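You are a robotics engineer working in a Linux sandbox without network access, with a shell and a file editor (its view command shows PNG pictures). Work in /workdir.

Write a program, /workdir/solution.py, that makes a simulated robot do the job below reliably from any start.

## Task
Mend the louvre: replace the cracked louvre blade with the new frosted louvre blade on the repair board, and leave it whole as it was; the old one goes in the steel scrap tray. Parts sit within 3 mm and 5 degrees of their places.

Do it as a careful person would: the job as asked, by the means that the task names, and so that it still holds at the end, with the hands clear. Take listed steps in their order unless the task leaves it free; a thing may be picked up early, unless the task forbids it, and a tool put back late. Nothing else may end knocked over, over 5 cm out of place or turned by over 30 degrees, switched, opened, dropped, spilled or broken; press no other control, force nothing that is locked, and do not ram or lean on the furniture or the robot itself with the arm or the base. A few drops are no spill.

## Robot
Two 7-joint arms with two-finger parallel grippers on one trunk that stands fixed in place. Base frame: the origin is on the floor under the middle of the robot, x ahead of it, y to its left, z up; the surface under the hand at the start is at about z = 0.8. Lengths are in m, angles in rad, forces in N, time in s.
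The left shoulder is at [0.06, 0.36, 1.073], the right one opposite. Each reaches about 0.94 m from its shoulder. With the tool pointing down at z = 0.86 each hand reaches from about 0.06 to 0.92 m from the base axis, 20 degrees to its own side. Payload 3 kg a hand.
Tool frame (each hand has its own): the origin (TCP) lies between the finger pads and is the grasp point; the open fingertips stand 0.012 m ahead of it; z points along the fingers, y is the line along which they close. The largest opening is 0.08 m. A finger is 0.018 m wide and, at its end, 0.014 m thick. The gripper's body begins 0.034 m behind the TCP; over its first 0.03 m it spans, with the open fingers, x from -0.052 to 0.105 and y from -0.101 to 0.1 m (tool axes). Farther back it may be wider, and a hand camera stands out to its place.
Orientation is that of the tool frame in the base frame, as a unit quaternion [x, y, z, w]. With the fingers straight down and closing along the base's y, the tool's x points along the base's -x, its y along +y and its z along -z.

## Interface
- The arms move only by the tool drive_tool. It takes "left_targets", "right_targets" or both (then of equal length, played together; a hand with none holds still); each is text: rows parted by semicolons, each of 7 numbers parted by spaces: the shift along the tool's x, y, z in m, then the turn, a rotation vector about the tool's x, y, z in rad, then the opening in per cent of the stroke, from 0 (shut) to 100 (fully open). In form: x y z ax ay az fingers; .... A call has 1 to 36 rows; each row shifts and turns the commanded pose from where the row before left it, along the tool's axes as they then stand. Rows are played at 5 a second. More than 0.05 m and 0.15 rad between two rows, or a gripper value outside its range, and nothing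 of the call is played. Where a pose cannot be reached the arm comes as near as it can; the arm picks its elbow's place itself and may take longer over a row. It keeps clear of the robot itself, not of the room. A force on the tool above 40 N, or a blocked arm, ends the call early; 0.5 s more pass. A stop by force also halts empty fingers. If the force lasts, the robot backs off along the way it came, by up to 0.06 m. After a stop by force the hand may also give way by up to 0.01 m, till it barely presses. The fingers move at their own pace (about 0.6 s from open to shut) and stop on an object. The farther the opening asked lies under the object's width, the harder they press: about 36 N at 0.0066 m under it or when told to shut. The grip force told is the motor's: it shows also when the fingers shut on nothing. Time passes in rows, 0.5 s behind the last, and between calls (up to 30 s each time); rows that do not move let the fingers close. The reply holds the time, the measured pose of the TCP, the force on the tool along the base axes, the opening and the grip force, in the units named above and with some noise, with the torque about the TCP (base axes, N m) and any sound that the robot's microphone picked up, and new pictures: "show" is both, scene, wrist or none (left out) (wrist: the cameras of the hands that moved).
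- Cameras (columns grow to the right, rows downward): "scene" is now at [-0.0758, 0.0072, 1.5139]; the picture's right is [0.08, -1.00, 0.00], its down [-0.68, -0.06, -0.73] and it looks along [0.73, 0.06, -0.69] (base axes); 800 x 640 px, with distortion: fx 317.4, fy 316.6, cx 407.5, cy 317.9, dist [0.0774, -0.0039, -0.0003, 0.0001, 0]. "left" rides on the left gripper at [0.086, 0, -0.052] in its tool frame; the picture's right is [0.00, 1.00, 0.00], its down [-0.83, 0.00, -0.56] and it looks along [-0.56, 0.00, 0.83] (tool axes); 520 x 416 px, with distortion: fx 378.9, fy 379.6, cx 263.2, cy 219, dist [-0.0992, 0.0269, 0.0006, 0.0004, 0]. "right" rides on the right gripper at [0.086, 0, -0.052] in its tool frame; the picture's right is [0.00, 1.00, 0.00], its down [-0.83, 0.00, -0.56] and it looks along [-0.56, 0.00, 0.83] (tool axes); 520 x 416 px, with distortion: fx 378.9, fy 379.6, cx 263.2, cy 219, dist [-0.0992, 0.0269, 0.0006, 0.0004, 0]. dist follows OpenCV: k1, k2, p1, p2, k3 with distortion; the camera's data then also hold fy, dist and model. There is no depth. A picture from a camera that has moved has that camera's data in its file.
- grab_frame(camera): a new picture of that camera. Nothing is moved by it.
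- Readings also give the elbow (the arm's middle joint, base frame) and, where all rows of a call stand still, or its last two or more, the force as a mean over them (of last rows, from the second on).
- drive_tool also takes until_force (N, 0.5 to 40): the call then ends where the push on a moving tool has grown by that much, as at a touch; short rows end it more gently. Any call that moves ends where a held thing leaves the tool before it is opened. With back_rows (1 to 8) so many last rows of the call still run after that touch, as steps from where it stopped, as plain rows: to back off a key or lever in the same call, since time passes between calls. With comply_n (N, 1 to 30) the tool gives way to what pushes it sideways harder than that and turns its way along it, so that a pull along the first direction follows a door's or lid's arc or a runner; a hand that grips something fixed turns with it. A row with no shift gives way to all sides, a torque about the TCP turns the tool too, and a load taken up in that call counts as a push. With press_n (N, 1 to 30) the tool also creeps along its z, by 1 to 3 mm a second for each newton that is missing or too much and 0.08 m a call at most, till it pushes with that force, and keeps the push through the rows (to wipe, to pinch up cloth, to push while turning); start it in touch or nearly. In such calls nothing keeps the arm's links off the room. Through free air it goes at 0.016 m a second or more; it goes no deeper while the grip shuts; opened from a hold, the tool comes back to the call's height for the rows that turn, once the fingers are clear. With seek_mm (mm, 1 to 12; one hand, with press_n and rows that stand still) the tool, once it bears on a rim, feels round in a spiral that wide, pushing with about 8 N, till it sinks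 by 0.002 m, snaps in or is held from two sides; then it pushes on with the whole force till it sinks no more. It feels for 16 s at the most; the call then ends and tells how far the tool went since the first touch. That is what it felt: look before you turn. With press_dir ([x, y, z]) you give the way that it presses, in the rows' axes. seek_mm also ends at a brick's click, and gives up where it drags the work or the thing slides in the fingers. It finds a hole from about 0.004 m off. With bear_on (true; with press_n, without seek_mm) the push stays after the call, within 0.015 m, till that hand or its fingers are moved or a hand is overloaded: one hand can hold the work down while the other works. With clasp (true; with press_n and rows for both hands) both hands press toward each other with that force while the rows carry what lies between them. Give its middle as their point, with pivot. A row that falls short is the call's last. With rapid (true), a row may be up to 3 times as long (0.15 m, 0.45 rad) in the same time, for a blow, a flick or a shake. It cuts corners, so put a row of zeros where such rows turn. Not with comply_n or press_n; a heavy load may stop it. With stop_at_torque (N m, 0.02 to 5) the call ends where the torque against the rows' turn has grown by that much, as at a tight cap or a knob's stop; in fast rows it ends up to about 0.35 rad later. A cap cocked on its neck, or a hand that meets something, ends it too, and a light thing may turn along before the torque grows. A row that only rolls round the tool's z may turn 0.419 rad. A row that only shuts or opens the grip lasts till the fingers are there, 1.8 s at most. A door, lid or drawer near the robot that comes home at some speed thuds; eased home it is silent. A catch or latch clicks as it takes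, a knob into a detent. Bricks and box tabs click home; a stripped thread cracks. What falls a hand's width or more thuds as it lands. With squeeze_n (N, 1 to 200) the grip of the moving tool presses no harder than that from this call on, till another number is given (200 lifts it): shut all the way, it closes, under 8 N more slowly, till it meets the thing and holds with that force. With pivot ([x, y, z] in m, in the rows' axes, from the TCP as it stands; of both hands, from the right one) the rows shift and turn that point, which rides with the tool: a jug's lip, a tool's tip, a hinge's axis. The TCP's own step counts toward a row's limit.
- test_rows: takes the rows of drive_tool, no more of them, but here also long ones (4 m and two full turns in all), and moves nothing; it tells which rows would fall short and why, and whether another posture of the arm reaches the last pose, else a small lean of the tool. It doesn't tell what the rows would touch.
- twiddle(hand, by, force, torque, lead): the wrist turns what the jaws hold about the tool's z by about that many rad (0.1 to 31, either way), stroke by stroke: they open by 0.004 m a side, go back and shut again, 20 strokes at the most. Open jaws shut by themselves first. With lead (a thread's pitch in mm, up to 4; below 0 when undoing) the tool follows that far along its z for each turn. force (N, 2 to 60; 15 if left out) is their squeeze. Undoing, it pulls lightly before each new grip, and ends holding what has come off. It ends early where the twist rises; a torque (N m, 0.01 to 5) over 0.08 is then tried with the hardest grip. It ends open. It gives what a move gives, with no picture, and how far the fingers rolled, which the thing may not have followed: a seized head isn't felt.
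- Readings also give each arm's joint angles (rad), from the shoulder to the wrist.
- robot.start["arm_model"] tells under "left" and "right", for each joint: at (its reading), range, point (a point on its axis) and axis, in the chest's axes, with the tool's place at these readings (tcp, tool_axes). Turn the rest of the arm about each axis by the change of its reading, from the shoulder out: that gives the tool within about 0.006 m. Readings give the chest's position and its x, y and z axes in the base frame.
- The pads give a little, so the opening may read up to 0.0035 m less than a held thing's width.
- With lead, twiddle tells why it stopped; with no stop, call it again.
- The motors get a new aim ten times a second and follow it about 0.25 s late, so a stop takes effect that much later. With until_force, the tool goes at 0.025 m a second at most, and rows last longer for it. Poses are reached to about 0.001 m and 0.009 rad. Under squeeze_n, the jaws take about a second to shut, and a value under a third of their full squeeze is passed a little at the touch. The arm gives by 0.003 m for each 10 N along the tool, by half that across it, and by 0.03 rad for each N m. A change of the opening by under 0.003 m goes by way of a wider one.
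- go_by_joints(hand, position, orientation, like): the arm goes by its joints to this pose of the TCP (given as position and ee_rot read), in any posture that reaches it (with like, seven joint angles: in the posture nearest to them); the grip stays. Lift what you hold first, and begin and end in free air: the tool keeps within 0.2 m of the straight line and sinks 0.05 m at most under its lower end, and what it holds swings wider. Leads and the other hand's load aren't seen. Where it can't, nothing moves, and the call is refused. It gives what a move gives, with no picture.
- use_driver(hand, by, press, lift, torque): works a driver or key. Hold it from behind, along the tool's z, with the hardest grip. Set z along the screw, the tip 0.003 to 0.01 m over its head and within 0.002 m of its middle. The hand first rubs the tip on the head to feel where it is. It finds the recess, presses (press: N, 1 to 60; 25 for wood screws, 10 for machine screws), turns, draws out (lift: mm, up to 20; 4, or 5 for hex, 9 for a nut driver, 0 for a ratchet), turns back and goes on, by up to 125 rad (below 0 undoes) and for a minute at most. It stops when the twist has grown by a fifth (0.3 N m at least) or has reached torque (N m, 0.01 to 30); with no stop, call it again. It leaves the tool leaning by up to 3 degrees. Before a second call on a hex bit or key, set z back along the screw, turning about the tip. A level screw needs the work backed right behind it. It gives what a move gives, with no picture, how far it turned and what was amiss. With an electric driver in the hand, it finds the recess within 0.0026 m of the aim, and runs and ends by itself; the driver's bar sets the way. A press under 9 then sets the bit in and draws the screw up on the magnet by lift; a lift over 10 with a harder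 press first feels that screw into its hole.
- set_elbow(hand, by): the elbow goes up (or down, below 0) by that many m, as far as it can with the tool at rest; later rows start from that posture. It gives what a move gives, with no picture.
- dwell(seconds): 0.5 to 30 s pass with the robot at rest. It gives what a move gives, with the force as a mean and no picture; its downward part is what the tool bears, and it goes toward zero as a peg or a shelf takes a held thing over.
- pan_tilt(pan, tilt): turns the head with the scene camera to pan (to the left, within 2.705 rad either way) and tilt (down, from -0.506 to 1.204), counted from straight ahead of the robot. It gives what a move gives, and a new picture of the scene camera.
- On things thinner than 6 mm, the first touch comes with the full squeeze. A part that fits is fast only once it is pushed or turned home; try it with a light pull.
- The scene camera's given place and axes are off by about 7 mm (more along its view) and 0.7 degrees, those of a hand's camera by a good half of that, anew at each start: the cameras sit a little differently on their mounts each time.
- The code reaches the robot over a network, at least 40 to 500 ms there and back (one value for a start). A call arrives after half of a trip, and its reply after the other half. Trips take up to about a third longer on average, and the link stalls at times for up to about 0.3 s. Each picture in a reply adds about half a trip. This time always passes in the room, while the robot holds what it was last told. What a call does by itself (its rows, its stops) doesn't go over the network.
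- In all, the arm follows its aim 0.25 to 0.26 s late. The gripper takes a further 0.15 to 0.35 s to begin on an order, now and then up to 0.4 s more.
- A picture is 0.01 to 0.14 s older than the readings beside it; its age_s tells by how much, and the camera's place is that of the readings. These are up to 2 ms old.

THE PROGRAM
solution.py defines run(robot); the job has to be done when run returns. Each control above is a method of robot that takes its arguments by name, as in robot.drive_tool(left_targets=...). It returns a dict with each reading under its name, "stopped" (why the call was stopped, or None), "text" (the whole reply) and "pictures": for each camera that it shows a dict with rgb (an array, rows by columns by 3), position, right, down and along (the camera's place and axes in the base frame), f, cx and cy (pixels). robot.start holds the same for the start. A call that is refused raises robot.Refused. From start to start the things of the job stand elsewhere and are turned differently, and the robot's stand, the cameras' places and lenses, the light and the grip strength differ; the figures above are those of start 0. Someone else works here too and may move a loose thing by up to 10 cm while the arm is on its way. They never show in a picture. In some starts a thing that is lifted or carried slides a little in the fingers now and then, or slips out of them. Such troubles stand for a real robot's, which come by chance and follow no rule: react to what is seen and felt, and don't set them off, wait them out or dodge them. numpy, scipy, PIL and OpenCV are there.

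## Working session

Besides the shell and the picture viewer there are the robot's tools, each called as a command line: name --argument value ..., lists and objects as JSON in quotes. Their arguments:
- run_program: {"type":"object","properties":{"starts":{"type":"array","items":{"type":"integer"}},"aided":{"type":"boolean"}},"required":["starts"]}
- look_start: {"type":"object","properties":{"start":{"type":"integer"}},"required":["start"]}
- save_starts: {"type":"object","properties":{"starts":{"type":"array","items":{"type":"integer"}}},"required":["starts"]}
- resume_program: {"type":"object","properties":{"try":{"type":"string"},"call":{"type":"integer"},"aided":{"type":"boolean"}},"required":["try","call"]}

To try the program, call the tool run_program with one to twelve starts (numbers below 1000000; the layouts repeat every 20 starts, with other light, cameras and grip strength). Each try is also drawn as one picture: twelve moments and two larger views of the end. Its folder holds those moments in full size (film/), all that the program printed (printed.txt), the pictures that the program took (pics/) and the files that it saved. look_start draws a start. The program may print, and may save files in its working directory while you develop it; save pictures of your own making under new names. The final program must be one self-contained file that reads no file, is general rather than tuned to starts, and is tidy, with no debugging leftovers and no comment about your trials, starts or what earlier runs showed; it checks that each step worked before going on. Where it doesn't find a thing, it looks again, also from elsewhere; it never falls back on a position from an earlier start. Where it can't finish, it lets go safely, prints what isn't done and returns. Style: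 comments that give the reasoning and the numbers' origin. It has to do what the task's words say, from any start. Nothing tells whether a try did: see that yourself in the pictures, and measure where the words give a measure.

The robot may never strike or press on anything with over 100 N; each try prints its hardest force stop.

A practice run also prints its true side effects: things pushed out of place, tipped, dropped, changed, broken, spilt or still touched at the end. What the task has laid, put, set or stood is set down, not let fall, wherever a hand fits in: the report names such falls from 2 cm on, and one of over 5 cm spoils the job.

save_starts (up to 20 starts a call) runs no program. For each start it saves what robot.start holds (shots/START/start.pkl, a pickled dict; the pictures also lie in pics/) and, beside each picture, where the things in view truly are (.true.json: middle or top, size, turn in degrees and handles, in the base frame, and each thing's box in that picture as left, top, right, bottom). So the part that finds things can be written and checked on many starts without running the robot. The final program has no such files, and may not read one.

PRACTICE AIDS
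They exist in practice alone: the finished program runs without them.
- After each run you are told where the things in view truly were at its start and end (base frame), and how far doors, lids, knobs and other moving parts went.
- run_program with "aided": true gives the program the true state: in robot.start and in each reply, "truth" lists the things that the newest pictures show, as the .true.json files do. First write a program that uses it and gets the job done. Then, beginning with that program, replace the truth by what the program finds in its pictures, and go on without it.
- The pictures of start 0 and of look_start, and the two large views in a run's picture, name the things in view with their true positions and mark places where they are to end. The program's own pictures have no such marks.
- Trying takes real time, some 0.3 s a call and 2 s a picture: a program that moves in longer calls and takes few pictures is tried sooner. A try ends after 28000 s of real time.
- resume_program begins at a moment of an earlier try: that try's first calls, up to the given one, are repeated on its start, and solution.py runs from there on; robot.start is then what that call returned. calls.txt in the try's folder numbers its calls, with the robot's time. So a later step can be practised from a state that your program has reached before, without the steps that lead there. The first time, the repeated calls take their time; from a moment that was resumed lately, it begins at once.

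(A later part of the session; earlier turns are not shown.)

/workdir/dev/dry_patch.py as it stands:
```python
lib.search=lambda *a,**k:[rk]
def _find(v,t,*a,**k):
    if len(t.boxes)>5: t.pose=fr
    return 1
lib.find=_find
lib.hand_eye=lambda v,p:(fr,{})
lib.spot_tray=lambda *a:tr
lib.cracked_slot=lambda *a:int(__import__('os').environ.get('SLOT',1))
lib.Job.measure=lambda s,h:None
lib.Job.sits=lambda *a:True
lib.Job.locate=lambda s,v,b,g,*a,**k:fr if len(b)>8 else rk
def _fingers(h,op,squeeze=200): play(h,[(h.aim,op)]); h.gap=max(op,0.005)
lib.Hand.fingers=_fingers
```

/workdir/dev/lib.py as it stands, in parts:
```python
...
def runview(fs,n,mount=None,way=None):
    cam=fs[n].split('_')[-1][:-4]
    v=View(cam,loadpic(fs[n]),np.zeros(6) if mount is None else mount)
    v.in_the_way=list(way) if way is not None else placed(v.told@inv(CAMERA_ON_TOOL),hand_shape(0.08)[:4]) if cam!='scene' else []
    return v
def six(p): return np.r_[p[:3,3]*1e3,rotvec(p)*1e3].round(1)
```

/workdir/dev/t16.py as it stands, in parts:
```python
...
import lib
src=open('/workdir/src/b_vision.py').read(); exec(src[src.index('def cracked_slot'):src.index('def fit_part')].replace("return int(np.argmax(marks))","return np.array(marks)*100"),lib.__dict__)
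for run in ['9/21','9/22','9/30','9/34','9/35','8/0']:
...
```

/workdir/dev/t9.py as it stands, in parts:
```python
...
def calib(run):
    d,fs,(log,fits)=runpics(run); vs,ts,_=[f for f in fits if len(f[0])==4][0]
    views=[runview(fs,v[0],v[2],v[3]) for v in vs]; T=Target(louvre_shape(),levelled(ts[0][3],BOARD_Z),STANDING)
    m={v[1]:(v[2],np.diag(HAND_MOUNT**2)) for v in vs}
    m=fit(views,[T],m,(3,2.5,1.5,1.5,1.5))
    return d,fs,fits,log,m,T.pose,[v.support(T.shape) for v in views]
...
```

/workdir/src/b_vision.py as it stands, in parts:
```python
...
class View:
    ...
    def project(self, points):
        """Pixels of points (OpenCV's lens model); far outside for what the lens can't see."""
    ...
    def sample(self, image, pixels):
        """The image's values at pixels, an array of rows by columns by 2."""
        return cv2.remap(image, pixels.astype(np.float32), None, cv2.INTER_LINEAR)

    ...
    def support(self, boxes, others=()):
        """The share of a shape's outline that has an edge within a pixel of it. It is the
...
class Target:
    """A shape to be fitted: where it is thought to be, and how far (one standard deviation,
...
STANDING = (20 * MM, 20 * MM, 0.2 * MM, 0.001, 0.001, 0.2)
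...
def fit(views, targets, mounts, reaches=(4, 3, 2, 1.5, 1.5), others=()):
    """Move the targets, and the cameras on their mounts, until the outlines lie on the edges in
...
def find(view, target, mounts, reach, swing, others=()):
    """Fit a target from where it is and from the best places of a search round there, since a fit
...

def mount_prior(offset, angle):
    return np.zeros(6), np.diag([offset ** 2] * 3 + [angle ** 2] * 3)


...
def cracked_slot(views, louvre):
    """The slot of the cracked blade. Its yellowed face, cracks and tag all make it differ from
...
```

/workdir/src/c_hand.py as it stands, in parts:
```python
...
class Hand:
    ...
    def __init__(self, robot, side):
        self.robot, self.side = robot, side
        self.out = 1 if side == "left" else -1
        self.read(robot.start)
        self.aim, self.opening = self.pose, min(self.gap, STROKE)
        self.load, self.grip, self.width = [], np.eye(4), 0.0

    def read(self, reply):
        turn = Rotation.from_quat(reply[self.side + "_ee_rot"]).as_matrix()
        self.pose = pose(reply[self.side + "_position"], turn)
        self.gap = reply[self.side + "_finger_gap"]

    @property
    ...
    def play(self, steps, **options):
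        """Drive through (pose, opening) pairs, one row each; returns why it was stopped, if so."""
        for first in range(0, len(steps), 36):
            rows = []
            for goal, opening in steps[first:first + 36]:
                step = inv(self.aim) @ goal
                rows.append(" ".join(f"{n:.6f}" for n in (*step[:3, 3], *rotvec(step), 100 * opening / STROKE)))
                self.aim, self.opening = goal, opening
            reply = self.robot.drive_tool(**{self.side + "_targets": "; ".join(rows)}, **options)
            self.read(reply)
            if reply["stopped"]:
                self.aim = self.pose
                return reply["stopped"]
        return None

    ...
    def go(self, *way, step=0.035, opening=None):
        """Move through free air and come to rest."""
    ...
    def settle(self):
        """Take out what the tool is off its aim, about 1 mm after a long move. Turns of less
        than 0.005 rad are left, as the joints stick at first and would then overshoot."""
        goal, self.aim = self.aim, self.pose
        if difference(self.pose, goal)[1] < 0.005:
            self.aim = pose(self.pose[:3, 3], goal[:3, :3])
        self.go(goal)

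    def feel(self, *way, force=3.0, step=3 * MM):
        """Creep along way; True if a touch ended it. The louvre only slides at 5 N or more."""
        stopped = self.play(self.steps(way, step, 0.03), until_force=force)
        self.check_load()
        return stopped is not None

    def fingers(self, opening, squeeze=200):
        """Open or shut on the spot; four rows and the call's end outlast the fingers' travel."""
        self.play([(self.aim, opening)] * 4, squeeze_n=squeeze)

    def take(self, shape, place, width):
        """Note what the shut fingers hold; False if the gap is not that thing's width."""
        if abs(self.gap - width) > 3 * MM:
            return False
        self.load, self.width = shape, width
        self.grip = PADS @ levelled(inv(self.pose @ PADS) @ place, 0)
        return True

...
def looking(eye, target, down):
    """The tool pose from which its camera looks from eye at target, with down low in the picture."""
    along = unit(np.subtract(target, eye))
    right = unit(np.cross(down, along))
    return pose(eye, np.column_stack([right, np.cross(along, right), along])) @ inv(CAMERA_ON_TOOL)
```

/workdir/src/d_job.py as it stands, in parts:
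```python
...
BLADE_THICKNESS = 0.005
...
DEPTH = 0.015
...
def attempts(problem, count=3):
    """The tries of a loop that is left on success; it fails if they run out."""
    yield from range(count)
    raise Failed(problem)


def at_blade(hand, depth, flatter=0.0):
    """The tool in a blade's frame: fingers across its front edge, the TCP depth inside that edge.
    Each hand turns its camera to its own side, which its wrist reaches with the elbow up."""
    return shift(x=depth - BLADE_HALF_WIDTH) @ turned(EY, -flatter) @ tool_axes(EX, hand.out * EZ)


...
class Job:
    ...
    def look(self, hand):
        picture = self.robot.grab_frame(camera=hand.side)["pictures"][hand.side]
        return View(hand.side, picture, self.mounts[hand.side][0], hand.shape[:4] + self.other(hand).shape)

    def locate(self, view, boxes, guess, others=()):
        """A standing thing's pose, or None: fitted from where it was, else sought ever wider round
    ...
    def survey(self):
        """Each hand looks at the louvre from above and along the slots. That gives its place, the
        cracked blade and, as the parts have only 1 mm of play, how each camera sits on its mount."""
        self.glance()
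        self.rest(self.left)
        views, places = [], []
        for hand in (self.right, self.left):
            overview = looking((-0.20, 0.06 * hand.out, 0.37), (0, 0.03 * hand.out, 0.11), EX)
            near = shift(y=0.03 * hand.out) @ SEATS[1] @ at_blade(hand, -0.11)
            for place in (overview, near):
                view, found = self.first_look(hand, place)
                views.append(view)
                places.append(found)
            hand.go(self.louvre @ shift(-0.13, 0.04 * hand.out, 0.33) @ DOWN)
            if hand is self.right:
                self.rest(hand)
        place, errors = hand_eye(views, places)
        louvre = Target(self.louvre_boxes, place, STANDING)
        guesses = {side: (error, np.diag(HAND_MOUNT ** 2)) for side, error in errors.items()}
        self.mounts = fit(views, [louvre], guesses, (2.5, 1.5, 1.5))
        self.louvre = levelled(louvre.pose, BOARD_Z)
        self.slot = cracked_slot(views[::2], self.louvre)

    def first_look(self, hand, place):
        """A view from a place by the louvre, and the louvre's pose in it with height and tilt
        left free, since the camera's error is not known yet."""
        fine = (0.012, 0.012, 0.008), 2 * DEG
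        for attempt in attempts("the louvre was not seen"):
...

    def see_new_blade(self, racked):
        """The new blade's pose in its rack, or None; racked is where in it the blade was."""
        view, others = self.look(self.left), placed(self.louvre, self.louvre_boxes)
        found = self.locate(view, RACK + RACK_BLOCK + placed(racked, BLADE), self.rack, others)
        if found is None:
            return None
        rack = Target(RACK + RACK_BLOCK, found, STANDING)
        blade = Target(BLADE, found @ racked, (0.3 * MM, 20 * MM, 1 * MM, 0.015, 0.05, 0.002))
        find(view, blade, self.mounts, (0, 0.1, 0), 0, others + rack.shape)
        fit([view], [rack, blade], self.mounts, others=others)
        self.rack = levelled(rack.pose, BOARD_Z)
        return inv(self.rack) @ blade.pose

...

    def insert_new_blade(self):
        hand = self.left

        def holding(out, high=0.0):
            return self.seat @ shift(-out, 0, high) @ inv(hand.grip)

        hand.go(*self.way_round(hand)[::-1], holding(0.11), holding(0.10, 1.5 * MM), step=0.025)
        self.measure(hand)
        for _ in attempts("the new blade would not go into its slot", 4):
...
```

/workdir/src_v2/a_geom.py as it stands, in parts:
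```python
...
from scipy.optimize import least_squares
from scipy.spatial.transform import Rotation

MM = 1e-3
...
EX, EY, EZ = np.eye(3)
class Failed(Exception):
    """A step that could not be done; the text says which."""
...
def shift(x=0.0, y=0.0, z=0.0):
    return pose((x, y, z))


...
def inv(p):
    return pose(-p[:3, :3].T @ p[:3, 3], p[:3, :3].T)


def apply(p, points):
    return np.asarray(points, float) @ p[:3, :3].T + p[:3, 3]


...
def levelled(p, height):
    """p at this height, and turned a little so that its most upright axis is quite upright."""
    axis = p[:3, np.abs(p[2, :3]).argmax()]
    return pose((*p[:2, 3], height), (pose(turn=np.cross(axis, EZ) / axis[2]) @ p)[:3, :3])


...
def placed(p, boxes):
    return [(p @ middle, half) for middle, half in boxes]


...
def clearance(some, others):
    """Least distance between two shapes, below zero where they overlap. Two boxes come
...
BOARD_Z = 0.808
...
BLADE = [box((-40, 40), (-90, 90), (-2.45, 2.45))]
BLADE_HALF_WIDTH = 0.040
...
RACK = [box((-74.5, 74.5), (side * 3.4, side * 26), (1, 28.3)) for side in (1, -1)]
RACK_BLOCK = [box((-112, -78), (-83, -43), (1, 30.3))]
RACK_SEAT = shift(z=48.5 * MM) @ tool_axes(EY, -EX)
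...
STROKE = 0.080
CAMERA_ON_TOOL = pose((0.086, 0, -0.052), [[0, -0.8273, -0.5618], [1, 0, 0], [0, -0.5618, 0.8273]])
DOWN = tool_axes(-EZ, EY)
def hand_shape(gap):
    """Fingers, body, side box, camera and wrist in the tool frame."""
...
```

```bash
cd /workdir && grep -vE 'survey|   pic' runs/012_start30/dbg.txt | cut -c1-215 | sed -n '14,200p'
```

```text
#22 t69.3 pull_old_blade:893 r rows 26 at [259.5  10.3 986.5] err [-0.4 -0.5  0.7 -0.8  0.7  3.7] F [0.3, 0.2, 0.0] gap 0.0246 q [ 0.  -0.8  1.4  2.7 -0.6  0.7  0.5] 
#23 t70.2 pull_old_blade:895/approach:760 r rows 2 at [275.    8.5 974.5] err [-1.2  0.4  0.2 -0.8  0.7  3.7] F [0.7, -0.9, -1.1] gap 0.0246 q [-0.  -0.8  1.5  2.7 -0.7  0.6  0.5] 
   fit pull_old_blade:895/approach:761 ['r6'] 21 at [340.51  -3.97 807.98] -9.73 moved [ 1.1 -0.1 -0.   1.7 -1.4 -1.1] sup [0.83] 0.1s
#25 t71.7 pull_old_blade:896 r rows 3 at [292.6   6.3 962. ] err [-2.   1.3  0.6  1.2  5.  -0.4] F [-0.2, 0.4, 0.5] gap 0.0246 q [-0.2 -0.9  1.6  2.7 -0.7  0.6  0.7] 
#26 t72.6 pull_old_blade:897 r rows 2 at [292.2   4.2 964.1] err [ 0.1 -0.7 -0.   0.3 -3.8 -2.6] F [0.6, -0.6, 0.2] gap 0.0246 q [-0.2 -0.9  1.6  2.7 -0.7  0.6  0.7] 
#27 t75.6 pull_old_blade:898 r rows 12 at [319.2  -0.7 945.6] err [ 0.4 -1.9 -1.6  0.3 -3.8 -2.6] F [0.1, 0.5, -0.6] gap 0.0246 q [-0.3 -1.   1.7  2.7 -0.8  0.5  0.7] 
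#28 t78.3 pull_old_blade:900 r rows 4 at [318.7  -1.  944.5] err [ 0.8 -0.7 -1.8 -6.2 -8.5  2.3] F [-2.0, 1.2, 0.4] gap 0.0116 q [-0.3 -1.   1.7  2.7 -0.8  0.5  0.7] 
#29 t82.1 pull_old_blade:903 r rows 16 at [294.8   3.  962. ] err [ 0.9 -0.5 -1.8 -3.  -3.8 -0.4] F [0.9, 0.2, -0.9] gap 0.0049 q [-0.1 -0.6  1.4  2.7 -0.7  0.5  0.5] 
#30 t83.5 pull_old_blade:904 r rows 4 at [295.2   2.8 961.7] err [ 1.  -0.5 -1.3 -2.9 -5.1 -2.9] F [-0.3, -1.1, -0.7] gap 0.0048 q [-0.1 -0.6  1.4  2.7 -0.7  0.5  0.5] 
#31 t86.4 pull_old_blade:909 r rows 12 at [243.3  11.5 998.7] err [ 1.2 -0.6 -0.6 -4.9 -5.6 -1.1] F [0.5, -0.6, -2.2] gap 0.0048 q [ 0.2 -0.6  1.2  2.7 -0.5  0.7  0.4] 
#32 t91.6 scrap_old_blade:928 r rows 23 at [ 298.4 -264.3 1109. ] err [ 1.1 -1.  -1.1 -0.7 -1.7 -4.5] F [0.5, -0.4, -2.2] gap 0.0048 q [ 0.3 -1.   0.   2.8  0.1  1.4  0.2] 
#33 t92.6 scrap_old_blade:929/see_tray:915 r rows 2 at [ 298.3 -264.  1109. ] err [ 1.2 -0.7 -1.1 -2.7 -1.7 -6.5] F [-0.3, 0.8, -1.7] gap 0.0048 q [ 0.3 -1.   0.   2.8  0.1  1.4  0.2] 
#35 t95.6 scrap_old_blade:929/see_tray:915 r rows 2 at [ 296.3 -271.  1128.2] err [-1.1 -1.  -0.3  1.2  0.8 -7.1] F [-0.2, 0.6, -1.9] gap 0.0048 q [ 0.3 -1.   0.   2.8  0.1  1.4  0.2] 
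#37 t100.9 scrap_old_blade:933 r rows 14 at [ 375.2 -251.9  901.1] err [-0.6 -1.6  0.7  0.2  1.4 -4.3] F [0.1, -0.1, -2.1] gap 0.0048 q [ 0.7 -0.3 -0.5  2.9  0.8  0.6 -0.6] 
#38 t104.5 scrap_old_blade:934 r rows 16 at [ 373.2 -229.2  869.9] err [ 0.6  0.4 -6.8  0.2  1.4 -4.3] F [0.2, 0.1, -1.4] gap 0.0048 q [ 0.8 -0.2 -0.6  2.9  1.1  0.5 -0.8] stopped in row 15 (right hand): the force o
#39 t106.3 scrap_old_blade:935 r rows 4 at [ 374.4 -229.3  869.6] err [-1.2 -0.3  0.2  0.   0.   0. ] F [-0.2, -0.2, -0.8] gap 0.0107 q [ 0.8 -0.2 -0.6  2.9  1.1  0.5 -0.8] 
   TRUTH steel scrap tray [ 376. -241.  -88.]
#40 t110.3 scrap_old_blade:941 r rows 17 at [ 376.4 -256.9  849. ] err [-1.6 -0.2  0.1  0.7  1.4 -1.5] F [0.2, 0.5, -0.8] gap 0.0286 q [ 0.8 -0.1 -0.5  2.9  1.   0.4 -0.7] 
#41 t112.0 scrap_old_blade:942 r rows 6 at [ 375.8 -264.2  866.6] err [-0.8  0.   1.1  0.7  1.4 -1.5] F [0.6, 0.2, 0.4] gap 0.0286 q [ 0.7 -0.2 -0.5  2.9  0.8  0.4 -0.5] 
#42 t114.6 scrap_old_blade:943 r rows 10 at [ 296.7 -258.6 1106.4] err [-1.9 -0.8  1.5 -0.8  2.5 -1. ] F [0.3, 0.1, 1.0] gap 0.0286 q [ 0.3 -1.   0.   2.8  0.1  1.3  0.3] 
   find25 scrap_old_blade:945 ['r9'] 1 at [ 372.7  -225.58  815.42] 91.99 moved [ 6.7  1.  -0.1  0.1  0.  -0.2] sup [0.64] 0.7s
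#44 t117.3 scrap_old_blade:948/rest:716 r rows 7 at [ 401.  -365.  1200.5] err [-1.  -1.  -0.5 -4.   2.   0. ] F [0.3, -0.4, 0.3] gap 0.0286 q [ 0.2 -0.7 -0.1  2.4 -0.1  1.5  0.1] 
#45 t121.5 seat_keeper:868 l rows 18 at [ 259.9  -51.9 1094.7] err [-0.5  1.2  0.8  0.3  2.2 -1.5] F [-0.2, -0.2, -1.2] gap 0.0159 q [ 1.4 -0.3 -0.3  2.3 -0.1  1.1  1. ] 
#46 t124.7 seat_keeper:870 r rows 13 at [ 273.  -244.3 1133.9] err [ 0.8 -0.9 -0.   1.1 -3.4 -4.9] F [0.0, -0.8, 0.4] gap 0.0802 q [ 0.7 -1.3 -0.3  2.8 -0.   1.3 -0.9] 
   fit seat_keeper:871/measure:770 ['r10'] 20 at [338.31  -4.4  808.05] -9.44 moved [-2.1 -0.8  0.  -0.2  0.6  5.1] sup [0.75] 0.2s
   find20 seat_keeper:871/measure:770 ['r10'] 20 at [338.26  -4.47 808.08] -9.44 moved [-2.1 -0.9  0.1 -0.4  1.   5. ] sup [0.75] 1.6s
   fit seat_keeper:871/measure:775 ['l11', 'r10'] 20 at [339.8   -4.15 807.57] -9.55 moved [ 1.5  0.6 -0.4 -0.8 -2.1 -1.8] sup [0.73, 0.76] 0.4s
   find20 seat_keeper:871/measure:775 ['r10'] 2 at [ 261.43  -51.99 1095.49] -9.58 moved [ 1.5 -0.8  0.2  2.3 -1.1  1.2] sup [0.95] 1.2s
   fit seat_keeper:871/measure:775 ['l11', 'r10'] 20 at [339.82  -4.14 807.58] -9.58 moved [ 1.5  0.6 -0.4 -0.7 -2.4 -2.4] sup [0.75, 0.76] 0.5s
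   fit seat_keeper:871/measure:775 ['l11', 'r10'] 2 at [ 261.29  -49.75 1094.98] -9.62 moved [-0.5  0.5  2.3  2.4 -0.4 -0.8] sup [0.83, 0.96] 0.5s
#49 t131.2 seat_keeper:873 l rows 9 at [ 286.1  -59.3 1064.1] err [-0.7  0.9 -1.  -3.6 -5.1  0.7] F [0.3, 0.7, -0.9] gap 0.0159 q [ 1.4 -0.2 -0.3  2.3 -0.1  1.   1. ] 
   fit seat_keeper:874/measure:770 ['r12'] 20 at [338.45  -4.16 807.72] -9.34 moved [-1.3 -0.2  0.1 -0.2  1.3  4.2] sup [0.74] 0.2s
   fit seat_keeper:874/measure:775 ['l13', 'r12'] 20 at [339.59  -3.86 807.51] -9.51 moved [ 1.1  0.5 -0.5 -0.7 -2.2 -3. ] sup [0.75, 0.75] 0.3s
   find20 seat_keeper:874/measure:775 ['r12'] 2 at [ 286.25  -59.25 1064.76] -9.51 moved [ 0.1 -0.7  0.1  0.7 -2.3  3.3] sup [0.78] 1.0s
   fit seat_keeper:874/measure:775 ['l13', 'r12'] 20 at [339.61  -3.87 807.52] -9.54 moved [ 1.1  0.5 -0.5 -0.7 -2.4 -3.5] sup [0.77, 0.75] 0.4s
   fit seat_keeper:874/measure:775 ['l13', 'r12'] 2 at [ 286.27  -57.87 1064.34] -9.5 moved [-0.2  0.4  1.4  7.1 -2.5  0.4] sup [0.66, 0.81] 0.5s
#52 t134.2 seat_keeper:875 l rows 2 at [ 287.1  -58.  1062.1] err [-0.6  1.3 -1.3 -8.2 -1.4 -0.7] F [0.5, 0.1, 0.1] gap 0.0159 q [ 1.4 -0.2 -0.3  2.3 -0.1  1.   1. ] 
#53 t135.2 seat_keeper:876 l rows 2 at [ 286.2  -58.8 1060.7] err [ 0.2  0.4  0.1  0.1  1.9 -0.7] F [-0.7, 0.6, -1.2] gap 0.0159 q [ 1.4 -0.2 -0.3  2.3 -0.1  1.   1. ] 
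#54 t137.8 seat_keeper:877 l rows 10 at [ 285.8  -59.2 1045.6] err [ 0.5 -0.1 -4.2  0.1  1.9 -0.7] F [-0.4, -0.8, -0.3] gap 0.0159 q [ 1.4 -0.2 -0.3  2.4 -0.1  1.   1. ] stopped in row 10 (left hand): the force on t
   fit seat_keeper:878/sits:782 ['r14'] 20 at [338.55  -4.16 807.64] -9.43 moved [-1.  -0.5  0.1 -0.4  1.4  2. ] sup [0.71] 0.1s
   fit seat_keeper:878/sits:785 ['l15', 'r14'] 20 at [339.23  -3.52 807.44] -9.51 moved [ 0.6  0.7 -0.6 -0.7 -1.8 -1.4] sup [0.74, 0.71] 0.4s
   fit seat_keeper:878/sits:785 ['l15', 'r14'] 20 at [339.24  -3.55 807.46] -9.53 moved [ 0.6  0.7 -0.5 -0.8 -1.9 -1.7] sup [0.74, 0.71] 0.4s
   fit seat_keeper:878/sits:785 ['l15', 'r14'] 2 at [287.89 -58.56 833.19] -8.48 moved [  0.2   0.1  -0.8 -14.6  -3.6  16.6] sup [0.89, 0.93] 0.5s
#57 t140.7 seat_keeper:881 l rows 4 at [ 285.7  -59.2 1045.6] err [ 0.1 -0.  -0.   0.   0.   0. ] F [-0.3, 0.4, 0.3] gap 0.0398 q [ 1.4 -0.2 -0.3  2.4 -0.1  1.   1. ] 
#58 t142.3 seat_keeper:882 l rows 5 at [ 285.8  -58.4 1104.9] err [0.1 0.8 0.7 0.  0.  0. ] F [0.1, 0.4, 0.5] gap 0.0398 q [ 1.4 -0.3 -0.3  2.3 -0.1  1.1  1. ] 
   fit seat_keeper:883/sits:782 ['r16'] 20 at [338.24  -4.46 808.05] -9.41 moved [-0.3 -0.3  0.  -0.3  0.7  0.4] sup [0.68] 0.2s
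   fit seat_keeper:883/sits:785 ['l17', 'r16'] 20 at [339.38  -3.82 807.35] -9.59 moved [ 1.   0.8 -0.6 -0.9 -4.  -3.3] sup [0.77, 0.71] 0.4s
   fit seat_keeper:883/sits:785 ['l17', 'r16'] 20 at [339.43  -3.82 807.36] -9.63 moved [ 1.1  0.8 -0.6 -0.9 -4.2 -3.9] sup [0.77, 0.72] 0.4s
   fit seat_keeper:883/sits:785 ['l17', 'r16'] 2 at [287.92 -58.89 833.35] -8.98 moved [ 0.6  0.2 -0.7 -3.1 -3.2  7.5] sup [0.34, 0.91] 0.4s
#61 t146.7 seat_keeper:886/rest:716 r rows 13 at [ 401.4 -365.  1199.2] err [-1.4 -0.5  0.8 -4.   2.  -4. ] F [0.1, -0.5, 0.2] gap 0.0802 q [ 0.2 -0.7 -0.1  2.4 -0.1  1.5  0.1] 
#62 t150.1 seat_keeper:887/rest:716 l rows 14 at [ 401.1  357.2 1199.4] err [-1.1  1.7  0.6  4.   0.  -4. ] F [0.2, -0.2, -0.7] gap 0.0398 q [ 0.9 -0.9 -0.6  2.3 -0.5  1.6  0.5] 
#63 t153.1 lift_keeper:846 r rows 12 at [ 247.1  -55.3 1123.3] err [ 0.3 -3.   1.7 -2.3 -3.8 -0. ] F [0.3, -0.4, 0.8] gap 0.0399 q [ 0.4 -0.7  0.5  2.5  0.4  1.3  0.9] 
#64 t154.2 lift_keeper:848/approach:760 r rows 3 at [ 287.5  -58.8 1103.7] err [-0.1  0.2  1.3 -4.1 -1.7 -2. ] F [-0.4, -0.5, 0.3] gap 0.0399 q [ 0.3 -0.6  0.5  2.5  0.3  1.2  0.8] 
   fit lift_keeper:848/approach:761 ['r18'] 21 at [340.29  -5.02 808.16] -9.39 moved [ 2.1 -0.2  0.2  1.7  1.7  0.3] sup [0.77] 0.2s
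   find20 lift_keeper:848/approach:761 ['r18'] 21 at [340.19  -4.87 808.22] -9.4 moved [ 2.  -0.1  0.2  2.8  2.6  0. ] sup [0.78] 3.2s
#66 t158.7 lift_keeper:849 r rows 2 at [ 289.4  -60.4 1092.7] err [-0.3 -1.   0.3 -4.3 -3.7 -2. ] F [-0.1, 0.9, 0.6] gap 0.0399 q [ 0.3 -0.6  0.5  2.5  0.3  1.2  0.8] 
#67 t159.7 lift_keeper:850 r rows 2 at [ 289.7  -59.4 1092.9] err [-0.4  0.1  0.1  4.3  3.7 -2. ] F [0.3, -0.6, 0.4] gap 0.0399 q [ 0.3 -0.6  0.5  2.5  0.3  1.2  0.8] 
#68 t163.7 lift_keeper:851 r rows 17 at [ 290.5  -58.1 1046.2] err [-1.   1.5 -1.2  4.3  3.7 -2. ] F [0.1, -0.7, -0.3] gap 0.0399 q [ 0.3 -0.6  0.6  2.6  0.3  1.1  0.8] 
#69 t165.6 lift_keeper:852 r rows 4 at [ 290.4  -58.8 1046.3] err [-1.   0.8 -1.3  4.3  3.7  2. ] F [-0.6, -3.5, 0.6] gap 0.016 q [ 0.3 -0.6  0.6  2.6  0.3  1.1  0.8] 
#70 t167.4 lift_keeper:858 r rows 6 at [ 291.2  -58.4 1069.5] err [-1.7  1.3 -0.5  4.3  3.7 -2. ] F [-0.1, 0.3, -1.1] gap 0.0159 q [ 0.3 -0.6  0.5  2.6  0.3  1.1  0.8] 
#71 t171.3 lift_keeper:859 r rows 16 at [ 178.  -190.9 1180.3] err [-0.3 -0.2 -2.3  1.2  6.2 -2.6] F [-0.4, 0.2, -0.3] gap 0.0159 q [ 0.6 -1.2  0.2  2.6  0.2  1.7  0.4] 
#72 t173.2 take_new_blade:978 l rows 7 at [ 286.   243.5 1076.2] err [-0.8  0.9  1.   2.4 -3.9 -2.9] F [0.2, 0.8, 0.1] gap 0.0799 q [ 0.9 -1.2 -0.6  2.9 -0.2  1.3  0.7] 
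   fit take_new_blade:979/see_new_blade:955 ['l19'] 4 at [361.51 175.7  808.  ] 1.44 moved [  1.2   0.8  -0.    0.1   0.1 -18.4] sup [0.35] 0.1s
   find20 take_new_blade:979/see_new_blade:955 ['l19'] 4 at [359.9  179.5  807.93] 2.07 moved [-0.3  4.6 -0.1 -0.2 -0.1 -7.5] sup [0.83] 0.9s
   find0 take_new_blade:979/see_new_blade:960 ['l19'] 1 at [359.54 179.74 856.49] 82.2 moved [ 0.   0.3  0.2  1.1 -1.4 -0.2] sup [0.91] 0.4s
   fit take_new_blade:979/see_new_blade:961 ['l19'] 3 at [360.07 179.37 807.94] 1.97 moved [ 0.2 -0.1 -0.1  0.1 -0.1 -1.6] sup [0.79] 0.1s
   fit take_new_blade:979/see_new_blade:961 ['l19'] 1 at [359.54 179.73 856.5 ] 82.84 moved [ 0.   0.4  0.2  1.1 -1.5 -0.2] sup [0.91] 0.1s
#74 t181.3 take_new_blade:988 l rows 12 at [286.2 177.  919.9] err [-1.1 -0.1  1.6  4.   2.1  0.5] F [0.8, -0.8, 0.0] gap 0.0252 q [-0.4 -1.4  1.3  2.9  1.3  1.5 -0.2] 
   fit take_new_blade:989/see_new_blade:955 ['l20'] 4 at [358.21 179.4  807.93] 1.77 moved [-1.9  0.1 -0.1 -0.4  0.  -3.7] sup [0.48] 0.1s
   find20 take_new_blade:989/see_new_blade:955 ['l20'] 4 at [358.54 179.6  807.8 ] 1.43 moved [-1.5  0.3 -0.2 -0.4 -0.1 -9.5] sup [0.56] 1.6s
   find0 take_new_blade:989/see_new_blade:960 ['l20'] 1 at [355.83 180.05 856.51] -85.99 moved [-0.   2.2  0.1 -7.6  8.3 -0. ] sup [0.71] 0.3s
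   fit take_new_blade:989/see_new_blade:961 ['l20'] 3 at [358.36 179.84 807.85] 1.49 moved [-0.2  0.2 -0.1  0.1 -0.1  1.1] sup [0.52] 0.1s
   fit take_new_blade:989/see_new_blade:961 ['l20'] 1 at [355.9  180.04 856.5 ] -85.85 moved [-0.   2.1  0.1 -7.6  8.2 -0. ] sup [0.71] 0.1s
#76 t184.6 take_new_blade:993 l rows 2 at [284.4 178.1 918. ] err [-1.  -0.3  1.5  6.   0.1  0. ] F [-0.6, 0.1, 0.1] gap 0.0252 q [-0.4 -1.4  1.3  2.9  1.3  1.5 -0.2] 
#77 t185.5 take_new_blade:994 l rows 2 at [282.5 178.5 919.7] err [ 0.9  0.1 -0.2 -4.  -2.1 -2. ] F [-0.1, 1.2, 0.8] gap 0.0252 q [-0.4 -1.4  1.3  2.9  1.3  1.5 -0.2] 
#78 t188.7 take_new_blade:995 l rows 13 at [281.9 178.4 881.8] err [ 1.5  0.  -0.3 -4.  -2.1  0. ] F [-0.2, 0.5, 0.4] gap 0.0252 q [-0.4 -1.4  1.5  2.9  1.4  1.4 -0.2] 
#79 t190.4 take_new_blade:996 l rows 4 at [282.2 175.4 881.8] err [ 1.2 -3.  -0.3  8.  -1.9 -4. ] F [0.6, -6.9, 0.8] gap 0.0049 q [-0.4 -1.4  1.5  2.9  1.4  1.4 -0.2] 
   SAID 80 ['left hand out of reach, approached as far as the arm can: row 8 (row 8: joint 2, 4 at its end (1 is at the shoulder); short by 0.009 m and 0.0 rad)']
#80 t192.6 take_new_blade:1000 l rows 10 at [240.2 173.9 883.5] err [-9.3 -3.4 -2.   4.   2.1 -4. ] F [3.0, -5.4, -4.1] gap 0.0049 q [-0.2 -1.7  1.5  3.   1.5  1.7 -0. ] 
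   FAILED take_new_blade:1000 ('the left hand did not get where it was sent (out of reach)',)
```

```bash
cd /workdir/dev;  OMP_NUM_THREADS=1 python3 show.py 12/30 9 14 15 17 19 20 -s1.2 -c3
```

```text
(no output)
```

View /workdir/v/m.png

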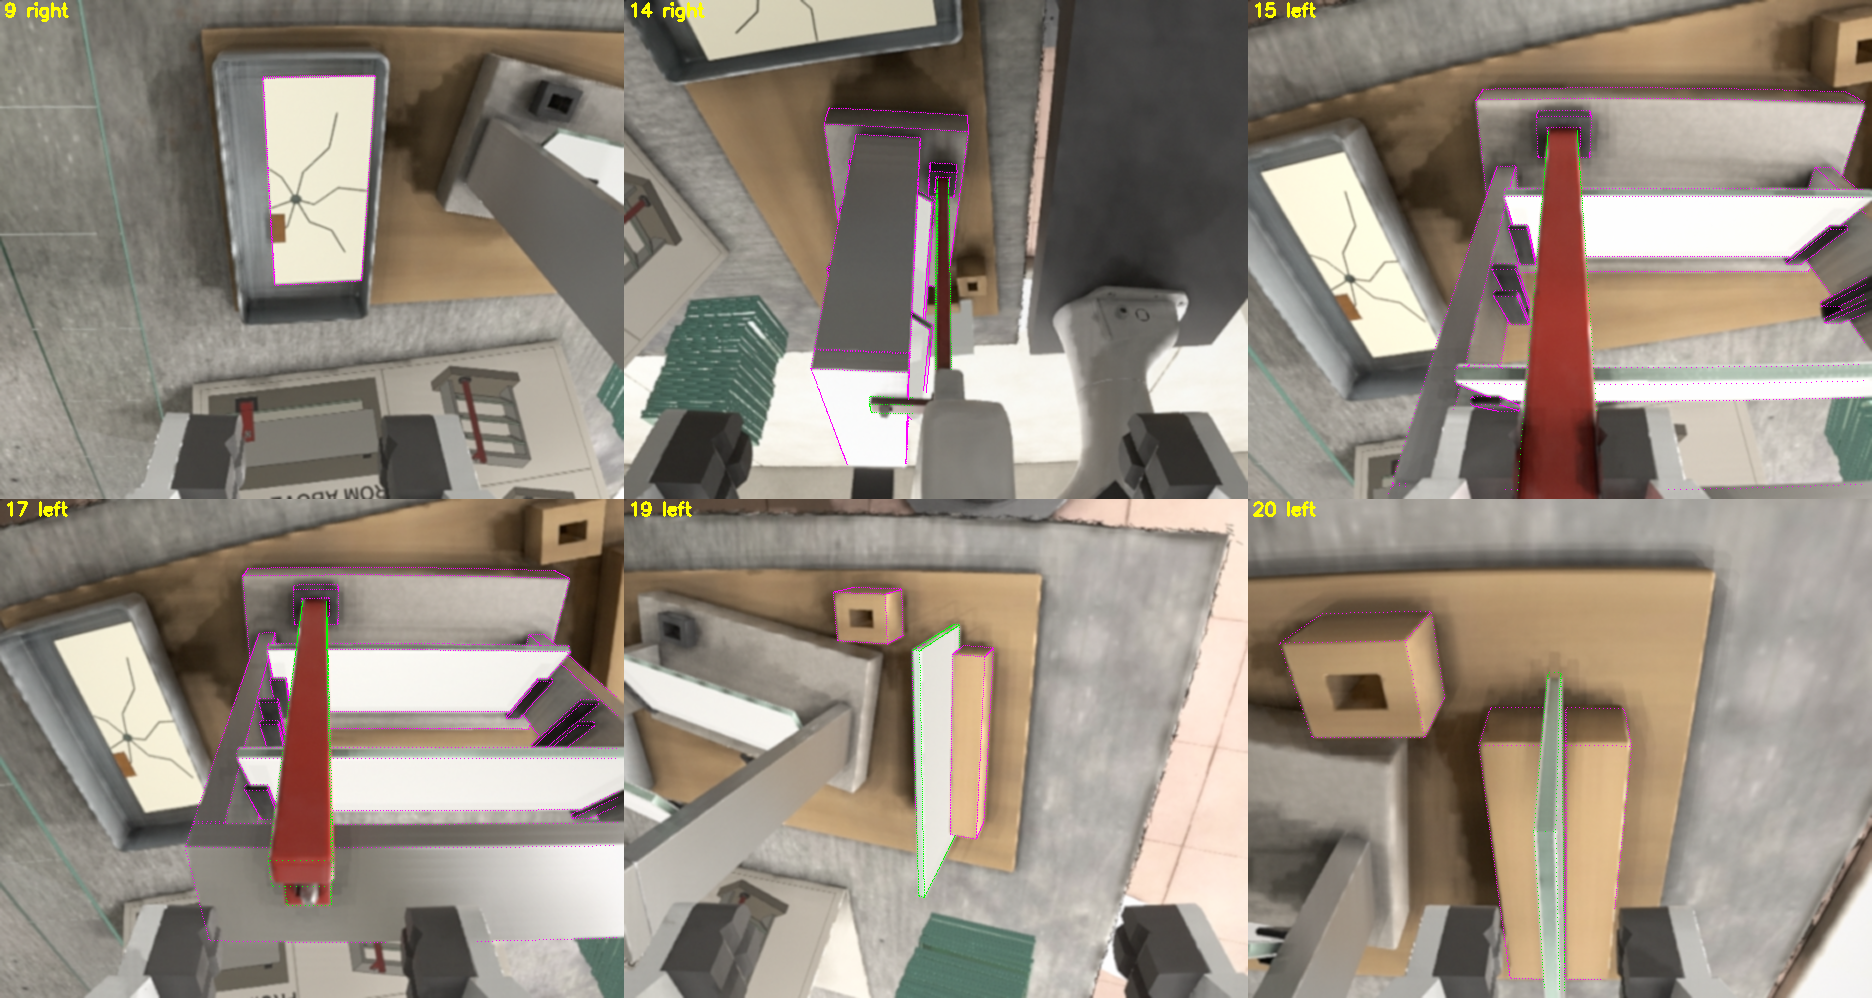

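```bash
cd /workdir/dev; cat > t17.py <<'E'
from t9 import *
def patch(view,gap,d,side):
    u,z=np.meshgrid(np.arange(2,16,0.25),np.arange(-2,9,0.5))
    pts=np.stack([np.full_like(u,9.0),side*(gap/2/MM+u)+d,z],-1)*MM
    return view.sample(view.rgb,view.project(apply(view.told@inv(CAMERA_ON_TOOL),pts)))
def off_centre(view,gap):
    ds=np.arange(-4,4.01,0.1); sc=[]
    for d in ds:
        a,b=(np.log(patch(view,gap,d,s).mean(2)+20) for s in(1,-1)); sc.append(np.corrcoef(a.ravel(),b.ravel())[0,1])
    return round(ds[np.argmax(sc)],1),round(max(sc),2)
ims=[]
for run in sys.argv[1:]:
    d,fs,fits,log,m,L,sup=calib(run); out=[]; r={}; n=0; row=[]
    for r1 in log[1:]:
        r={**r,**r1}
        for c in r1['pictures']:
            n+=1
            if n<=6:
                V=runview(fs,n,m[c][0]); out.append((n,c[0],*off_centre(V,r[c+'_finger_gap'])))
                row.append(np.hstack([patch(V,r[c+'_finger_gap'],0,s) for s in(1,-1)]))
    ims.append(np.hstack(row))
    inp=[(f[0][0][1][0],six(inv(f[1][1][1])@f[1][1][3])[2]) for f in fits if len(f[0])==2 and len(f[1])==2 and f[1][1][2][2]<1.5e-3]
    print(run,' | '.join(' '.join(map(str,o)) for o in out),'\n     in pads',' '.join('%s%.1f'%x for x in inp))
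cv2.imwrite('/workdir/v/m.png',cv2.resize(np.vstack(ims)[:,:,::-1].clip(0,255).astype(np.uint8),None,fx=2,fy=3))
E
OMP_NUM_THREADS=1 python3 t17.py 12/30 9/21 9/22 9/34 9/35 8/0 11/37 11/33 11/38
```

```text
12/30 1 r 1.3 0.93 | 2 r 1.3 0.9 | 3 l 2.6 0.96 | 4 l 2.7 0.96 | 5 l 2.8 0.97 | 6 r 1.3 0.99 
     in pads l2.3 l1.4
9/21 1 r 2.7 0.88 | 2 r 0.5 0.94 | 3 l 0.3 0.96 | 4 l 0.4 0.9 | 5 l 0.3 0.87 | 6 r 0.4 0.93 
     in pads l-1.1 l0.3 l-0.2 l-0.3 l-0.5 r0.1 r0.4 r0.0
9/22 1 r 0.6 0.75 | 2 r -1.1 0.87 | 3 l 1.2 0.94 | 4 l 1.1 0.98 | 5 l 1.4 0.91 | 6 r 0.8 0.99 
     in pads 
9/34 1 r 1.1 0.97 | 2 r 1.1 0.99 | 3 l 0.8 1.0 | 4 l 0.8 0.99 | 5 l 0.9 0.96 | 6 r 1.1 0.92 
     in pads l1.4 l-0.3 l0.7
9/35 1 r 1.3 0.93 | 2 r 1.3 0.97 | 3 l 1.7 0.97 | 4 l 1.8 0.92 | 5 l 2.0 0.89 | 6 r 1.2 0.98 
     in pads l1.3 l0.1 l-0.0
8/0 1 r 0.7 0.97 | 2 r 0.4 0.89 | 3 r 0.7 0.95 | 4 l 0.3 0.98 | 5 l 0.2 0.93 | 6 l 0.4 0.97 
     in pads l-0.3 l-0.4
11/37 1 r 1.9 0.97 | 2 r 1.8 0.94 | 3 l 0.9 0.93 | 4 l 0.9 0.96 | 5 l 1.1 0.99 | 6 r 2.1 0.98 
     in pads 
11/33 1 r 1.0 0.98 | 2 r 1.0 0.95 | 3 l 1.1 0.98 | 4 l 1.0 0.99 | 5 l 1.1 0.99 | 6 r 1.1 0.97 
     in pads 
11/38 1 r 0.7 0.94 | 2 r -1.6 0.86 | 3 l 0.1 0.94 | 4 l 0.1 0.97 | 5 l 0.2 0.94 | 6 r 0.7 0.99 
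     in pads 
```

View /workdir/v/m.png

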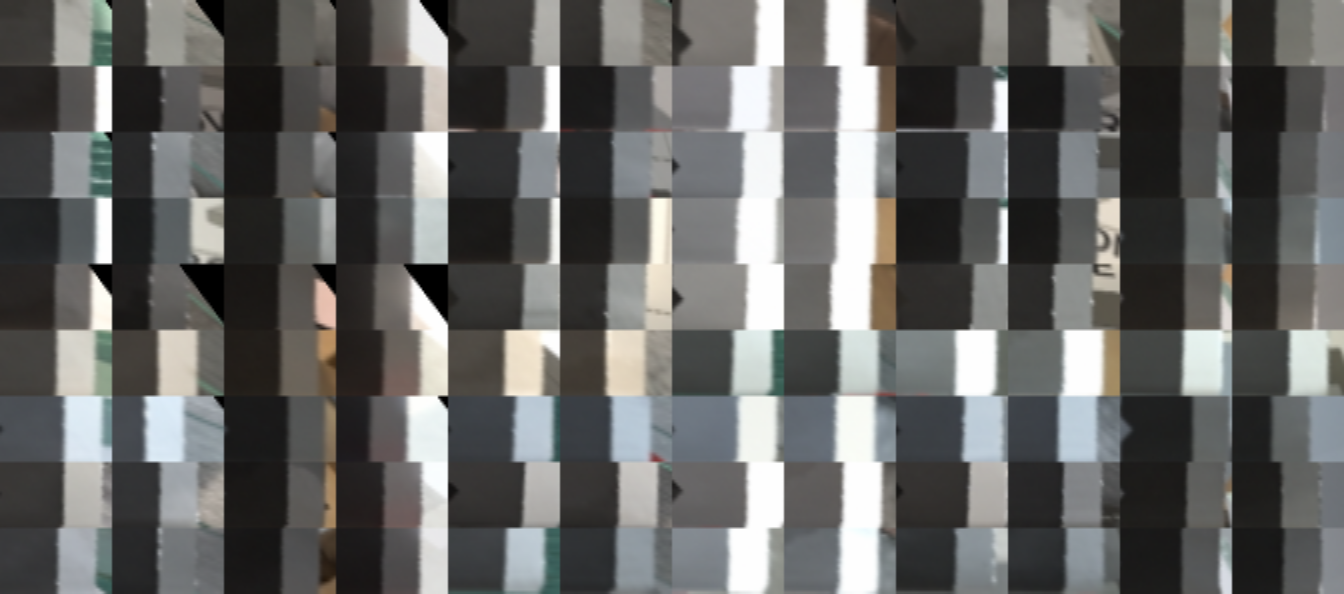

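```bash
cd /workdir && python3 - <<'E'
p='src/b_vision.py'; s=open(p).read()
s=s.replace('''def mount_prior(''','''def off_centre(view, gap):
    """How far along the tool's y the fingers' middle shows from the TCP as it is read. Each black
    pad ends about 9 mm out from its face, at the first step up to the finger's white."""
    outward, along = np.meshgrid(np.arange(3, 15, 0.1) * MM, np.arange(-2, 9) * MM)
    ends = []
    for side in (1, -1):
        top_face = np.stack([np.full_like(along, 0.009), side * (gap / 2 + outward), along], -1)
        pixels = view.project(apply(view.told @ inv(CAMERA_ON_TOOL), top_face))
        light = np.log(view.sample(view.rgb, pixels).mean((0, 2)) + 10)
        steps = find_peaks(light[10:] - light[:-10], height=0.2)[0]
        if not len(steps):
            return 0.0
        ends.append(outward[0, steps[0]])
    return (ends[0] - ends[1]) / 2


def mount_prior(''')
open(p,'w').write(s)
p='src/a_geom.py'; s=open(p).read()
s=s.replace('from scipy.spatial','from scipy.signal import find_peaks\nfrom scipy.spatial')
open(p,'w').write(s)
p='src/c_hand.py'; s=open(p).read()
s=s.replace('''        self.out = 1 if side == "left" else -1
''','''        self.out = 1 if side == "left" else -1
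        self.offset = np.eye(4)
''')
s=s.replace('''_position"], turn)
        self.gap = reply[self.side + "_finger_gap"]
''','''_position"], turn) @ self.offset
        self.gap = reply[self.side + "_finger_gap"]

    def centre(self, sideways):
        """From now on take the TCP to be this far along the tool's y from where it is read."""
        self.offset = shift(y=sideways)
        self.pose, self.aim = self.pose @ self.offset, self.aim @ self.offset
''')
s=s.replace("step = inv(self.aim) @ goal","step = self.offset @ inv(self.aim) @ goal @ inv(self.offset)")
open(p,'w').write(s)
p='src/d_job.py'; s=open(p).read()
s=s.replace('''        self.slot = cracked_slot(views[::2], self.louvre)
''','''        self.slot = cracked_slot(views[::2], self.louvre)
        for hand, pair in ((self.right, views[:2]), (self.left, views[2:])):
            first, second = (off_centre(view, STROKE) for view in pair)
            if abs(first - second) < 0.6 * MM:
                hand.centre((first + second) / 2)
''')
a=s.index('    def see_new_blade'); b=s.index('    def insert_new_blade')
s=s[:a]+'''    def see_new_blade(self):
        """The new blade's pose in its rack, or None."""
        view, others = self.look(self.left), placed(self.louvre, self.louvre_boxes)
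        found = self.locate(view, RACK + RACK_BLOCK + placed(RACK_SEAT, BLADE), self.rack, others)
        if found is None:
            found = self.locate(view, RACK + RACK_BLOCK, self.rack, others)
        if found is None:
            return None
        rack = Target(RACK + RACK_BLOCK, found, STANDING)
        blade = Target(BLADE, found @ RACK_SEAT, (0.3 * MM, 20 * MM, 1 * MM, 0.015, 0.05, 0.002))
        if find(view, blade, self.mounts, (0, 0.1, 0), 0, others + rack.shape) < 0.5:
            return None
        fit([view], [rack, blade], self.mounts, others=others)
        self.rack = levelled(rack.pose, BOARD_Z)
        return inv(self.rack) @ blade.pose

    def still_there(self, hand, boxes, place, others):
        """Whether a thing shows within a few mm of where it was last seen."""
        view, thing = self.look(hand), Target(boxes, place, (3 * MM, 3 * MM, 3 * MM, 0.015, 0.015, 0.015))
        fit([view], [thing], self.mounts, (8, 5, 3, 1.5, 1.5), others)
        return view.support(thing.shape, others) > 0.3

    def take_new_blade(self):
        hand, louvre = self.left, placed(self.louvre, self.louvre_boxes)

        def grasp(x, up=0.0, aside=0.0):
            """The tool on the blade's top edge, at x along the rack."""
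            _, y, z = apply(racked, (-BLADE_HALF_WIDTH, 0, 0))
            return self.rack @ shift(x, y + aside, z - DEPTH + up) @ DOWN

        def room(x):
            return min(clearance(placed(grasp(x, up), hand_shape(0.025)), louvre) for up in (0, 0.045))

        def grip(x):
            hand.go(grasp(x, 0.036))
            hand.settle()
            if hand.feel(grasp(x)):
                return False
            hand.fingers(0)
            # If the louvre keeps the hand from the blade's middle, the blade is drawn along the
            # rack in short strokes, as far as the rack still carries it.
            middle, wanted = racked[0, 3], np.clip(x, -0.055, 0.025)
            while abs(wanted - middle) > 0.012:
                stroke = np.clip(wanted - middle, -0.028, 0.028)
                hand.go(grasp(x, 0.001), grasp(x + stroke, 0.001), step=0.008)
                hand.fingers(0.025)
                hand.go(grasp(x), step=0.015)
                hand.fingers(0)
                middle += stroke
            return hand.take(BLADE, grasp(middle) @ inv(at_blade(hand, DEPTH)), BLADE_THICKNESS)

        for attempt in attempts("the new blade could not be found and gripped", 4):
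            eye = (-0.15, 0.09 - 0.03 * (attempt % 2), 0.33 + 0.03 * attempt)
            hand.go(self.rack @ looking(eye, (0, 0, 0.04), EX), opening=STROKE)
            racked = self.see_new_blade()
            if racked is None:
                continue
            # Places toward the robot are preferred: the wrist has more room there.
            places = sorted(np.arange(-0.08, 0.051, 0.005), key=lambda x: max(-x, 1.6 * x))
            place = next((x for x in places if room(x) > 0.008), None)
            if place is None:
                raise Failed("the louvre leaves no room to grip the new blade")
            way_in = [grasp(place, 0.16, 0.06), grasp(place, 0.045, 0.06), grasp(place, 0.045)]
            hand.go(*way_in, opening=0.025, step=0.025)
            if self.still_there(hand, RACK + RACK_BLOCK + placed(racked, BLADE), self.rack, louvre) and grip(place):
                break
            hand.fingers(0.025)
            hand.go(*way_in[::-1], step=0.025)
        # The rack lets go after 20 mm; the rest of the lift allows for a slide in the fingers.
        hand.go(grasp(place, 0.045), step=0.008)
        hand.go(grasp(place, 0.055, 0.06), grasp(place, 0.19, 0.06), grasp(-0.13, 0.20, 0.03), step=0.02)

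'''+s[b:]
open(p,'w').write(s)
E
cat > dev/t17.py <<'E'
from t9 import *
for run in sys.argv[1:]:
    d,fs,fits,log,m,L,sup=calib(run)
    print(run,[round(1e3*off_centre(runview(fs,n,m[fs[n].split('_')[-1][:-4]][0]),0.08),2) for n in (1,2,3,4)])
E
cd dev; OMP_NUM_THREADS=1 python3 t17.py 12/30 9/21 9/22 9/34 9/35 11/37 11/33 11/38; cd ..; echo 'lib.off_centre=lambda *a:0
lib.Job.still_there=lambda *a:True' >> dev/dry_patch.py;  dev/build.sh
```

```text
12/30 [np.float64(1.25), np.float64(1.15), np.float64(2.7), np.float64(2.65)]
9/21 [np.float64(0.6), np.float64(0.55), np.float64(0.3), np.float64(0.25)]
9/22 [np.float64(0.8), np.float64(0.75), np.float64(1.15), np.float64(1.15)]
9/34 [np.float64(1.15), np.float64(1.1), np.float64(0.75), np.float64(0.8)]
9/35 [np.float64(1.1), np.float64(1.0), np.float64(1.8), np.float64(1.75)]
11/37 [np.float64(2.0), np.float64(1.9), np.float64(0.95), np.float64(0.9)]
11/33 [np.float64(1.0), np.float64(1.0), np.float64(1.1), np.float64(1.0)]
11/38 [np.float64(0.75), np.float64(0.7), np.float64(0.1), np.float64(0.05)]
1173 solution.py
```

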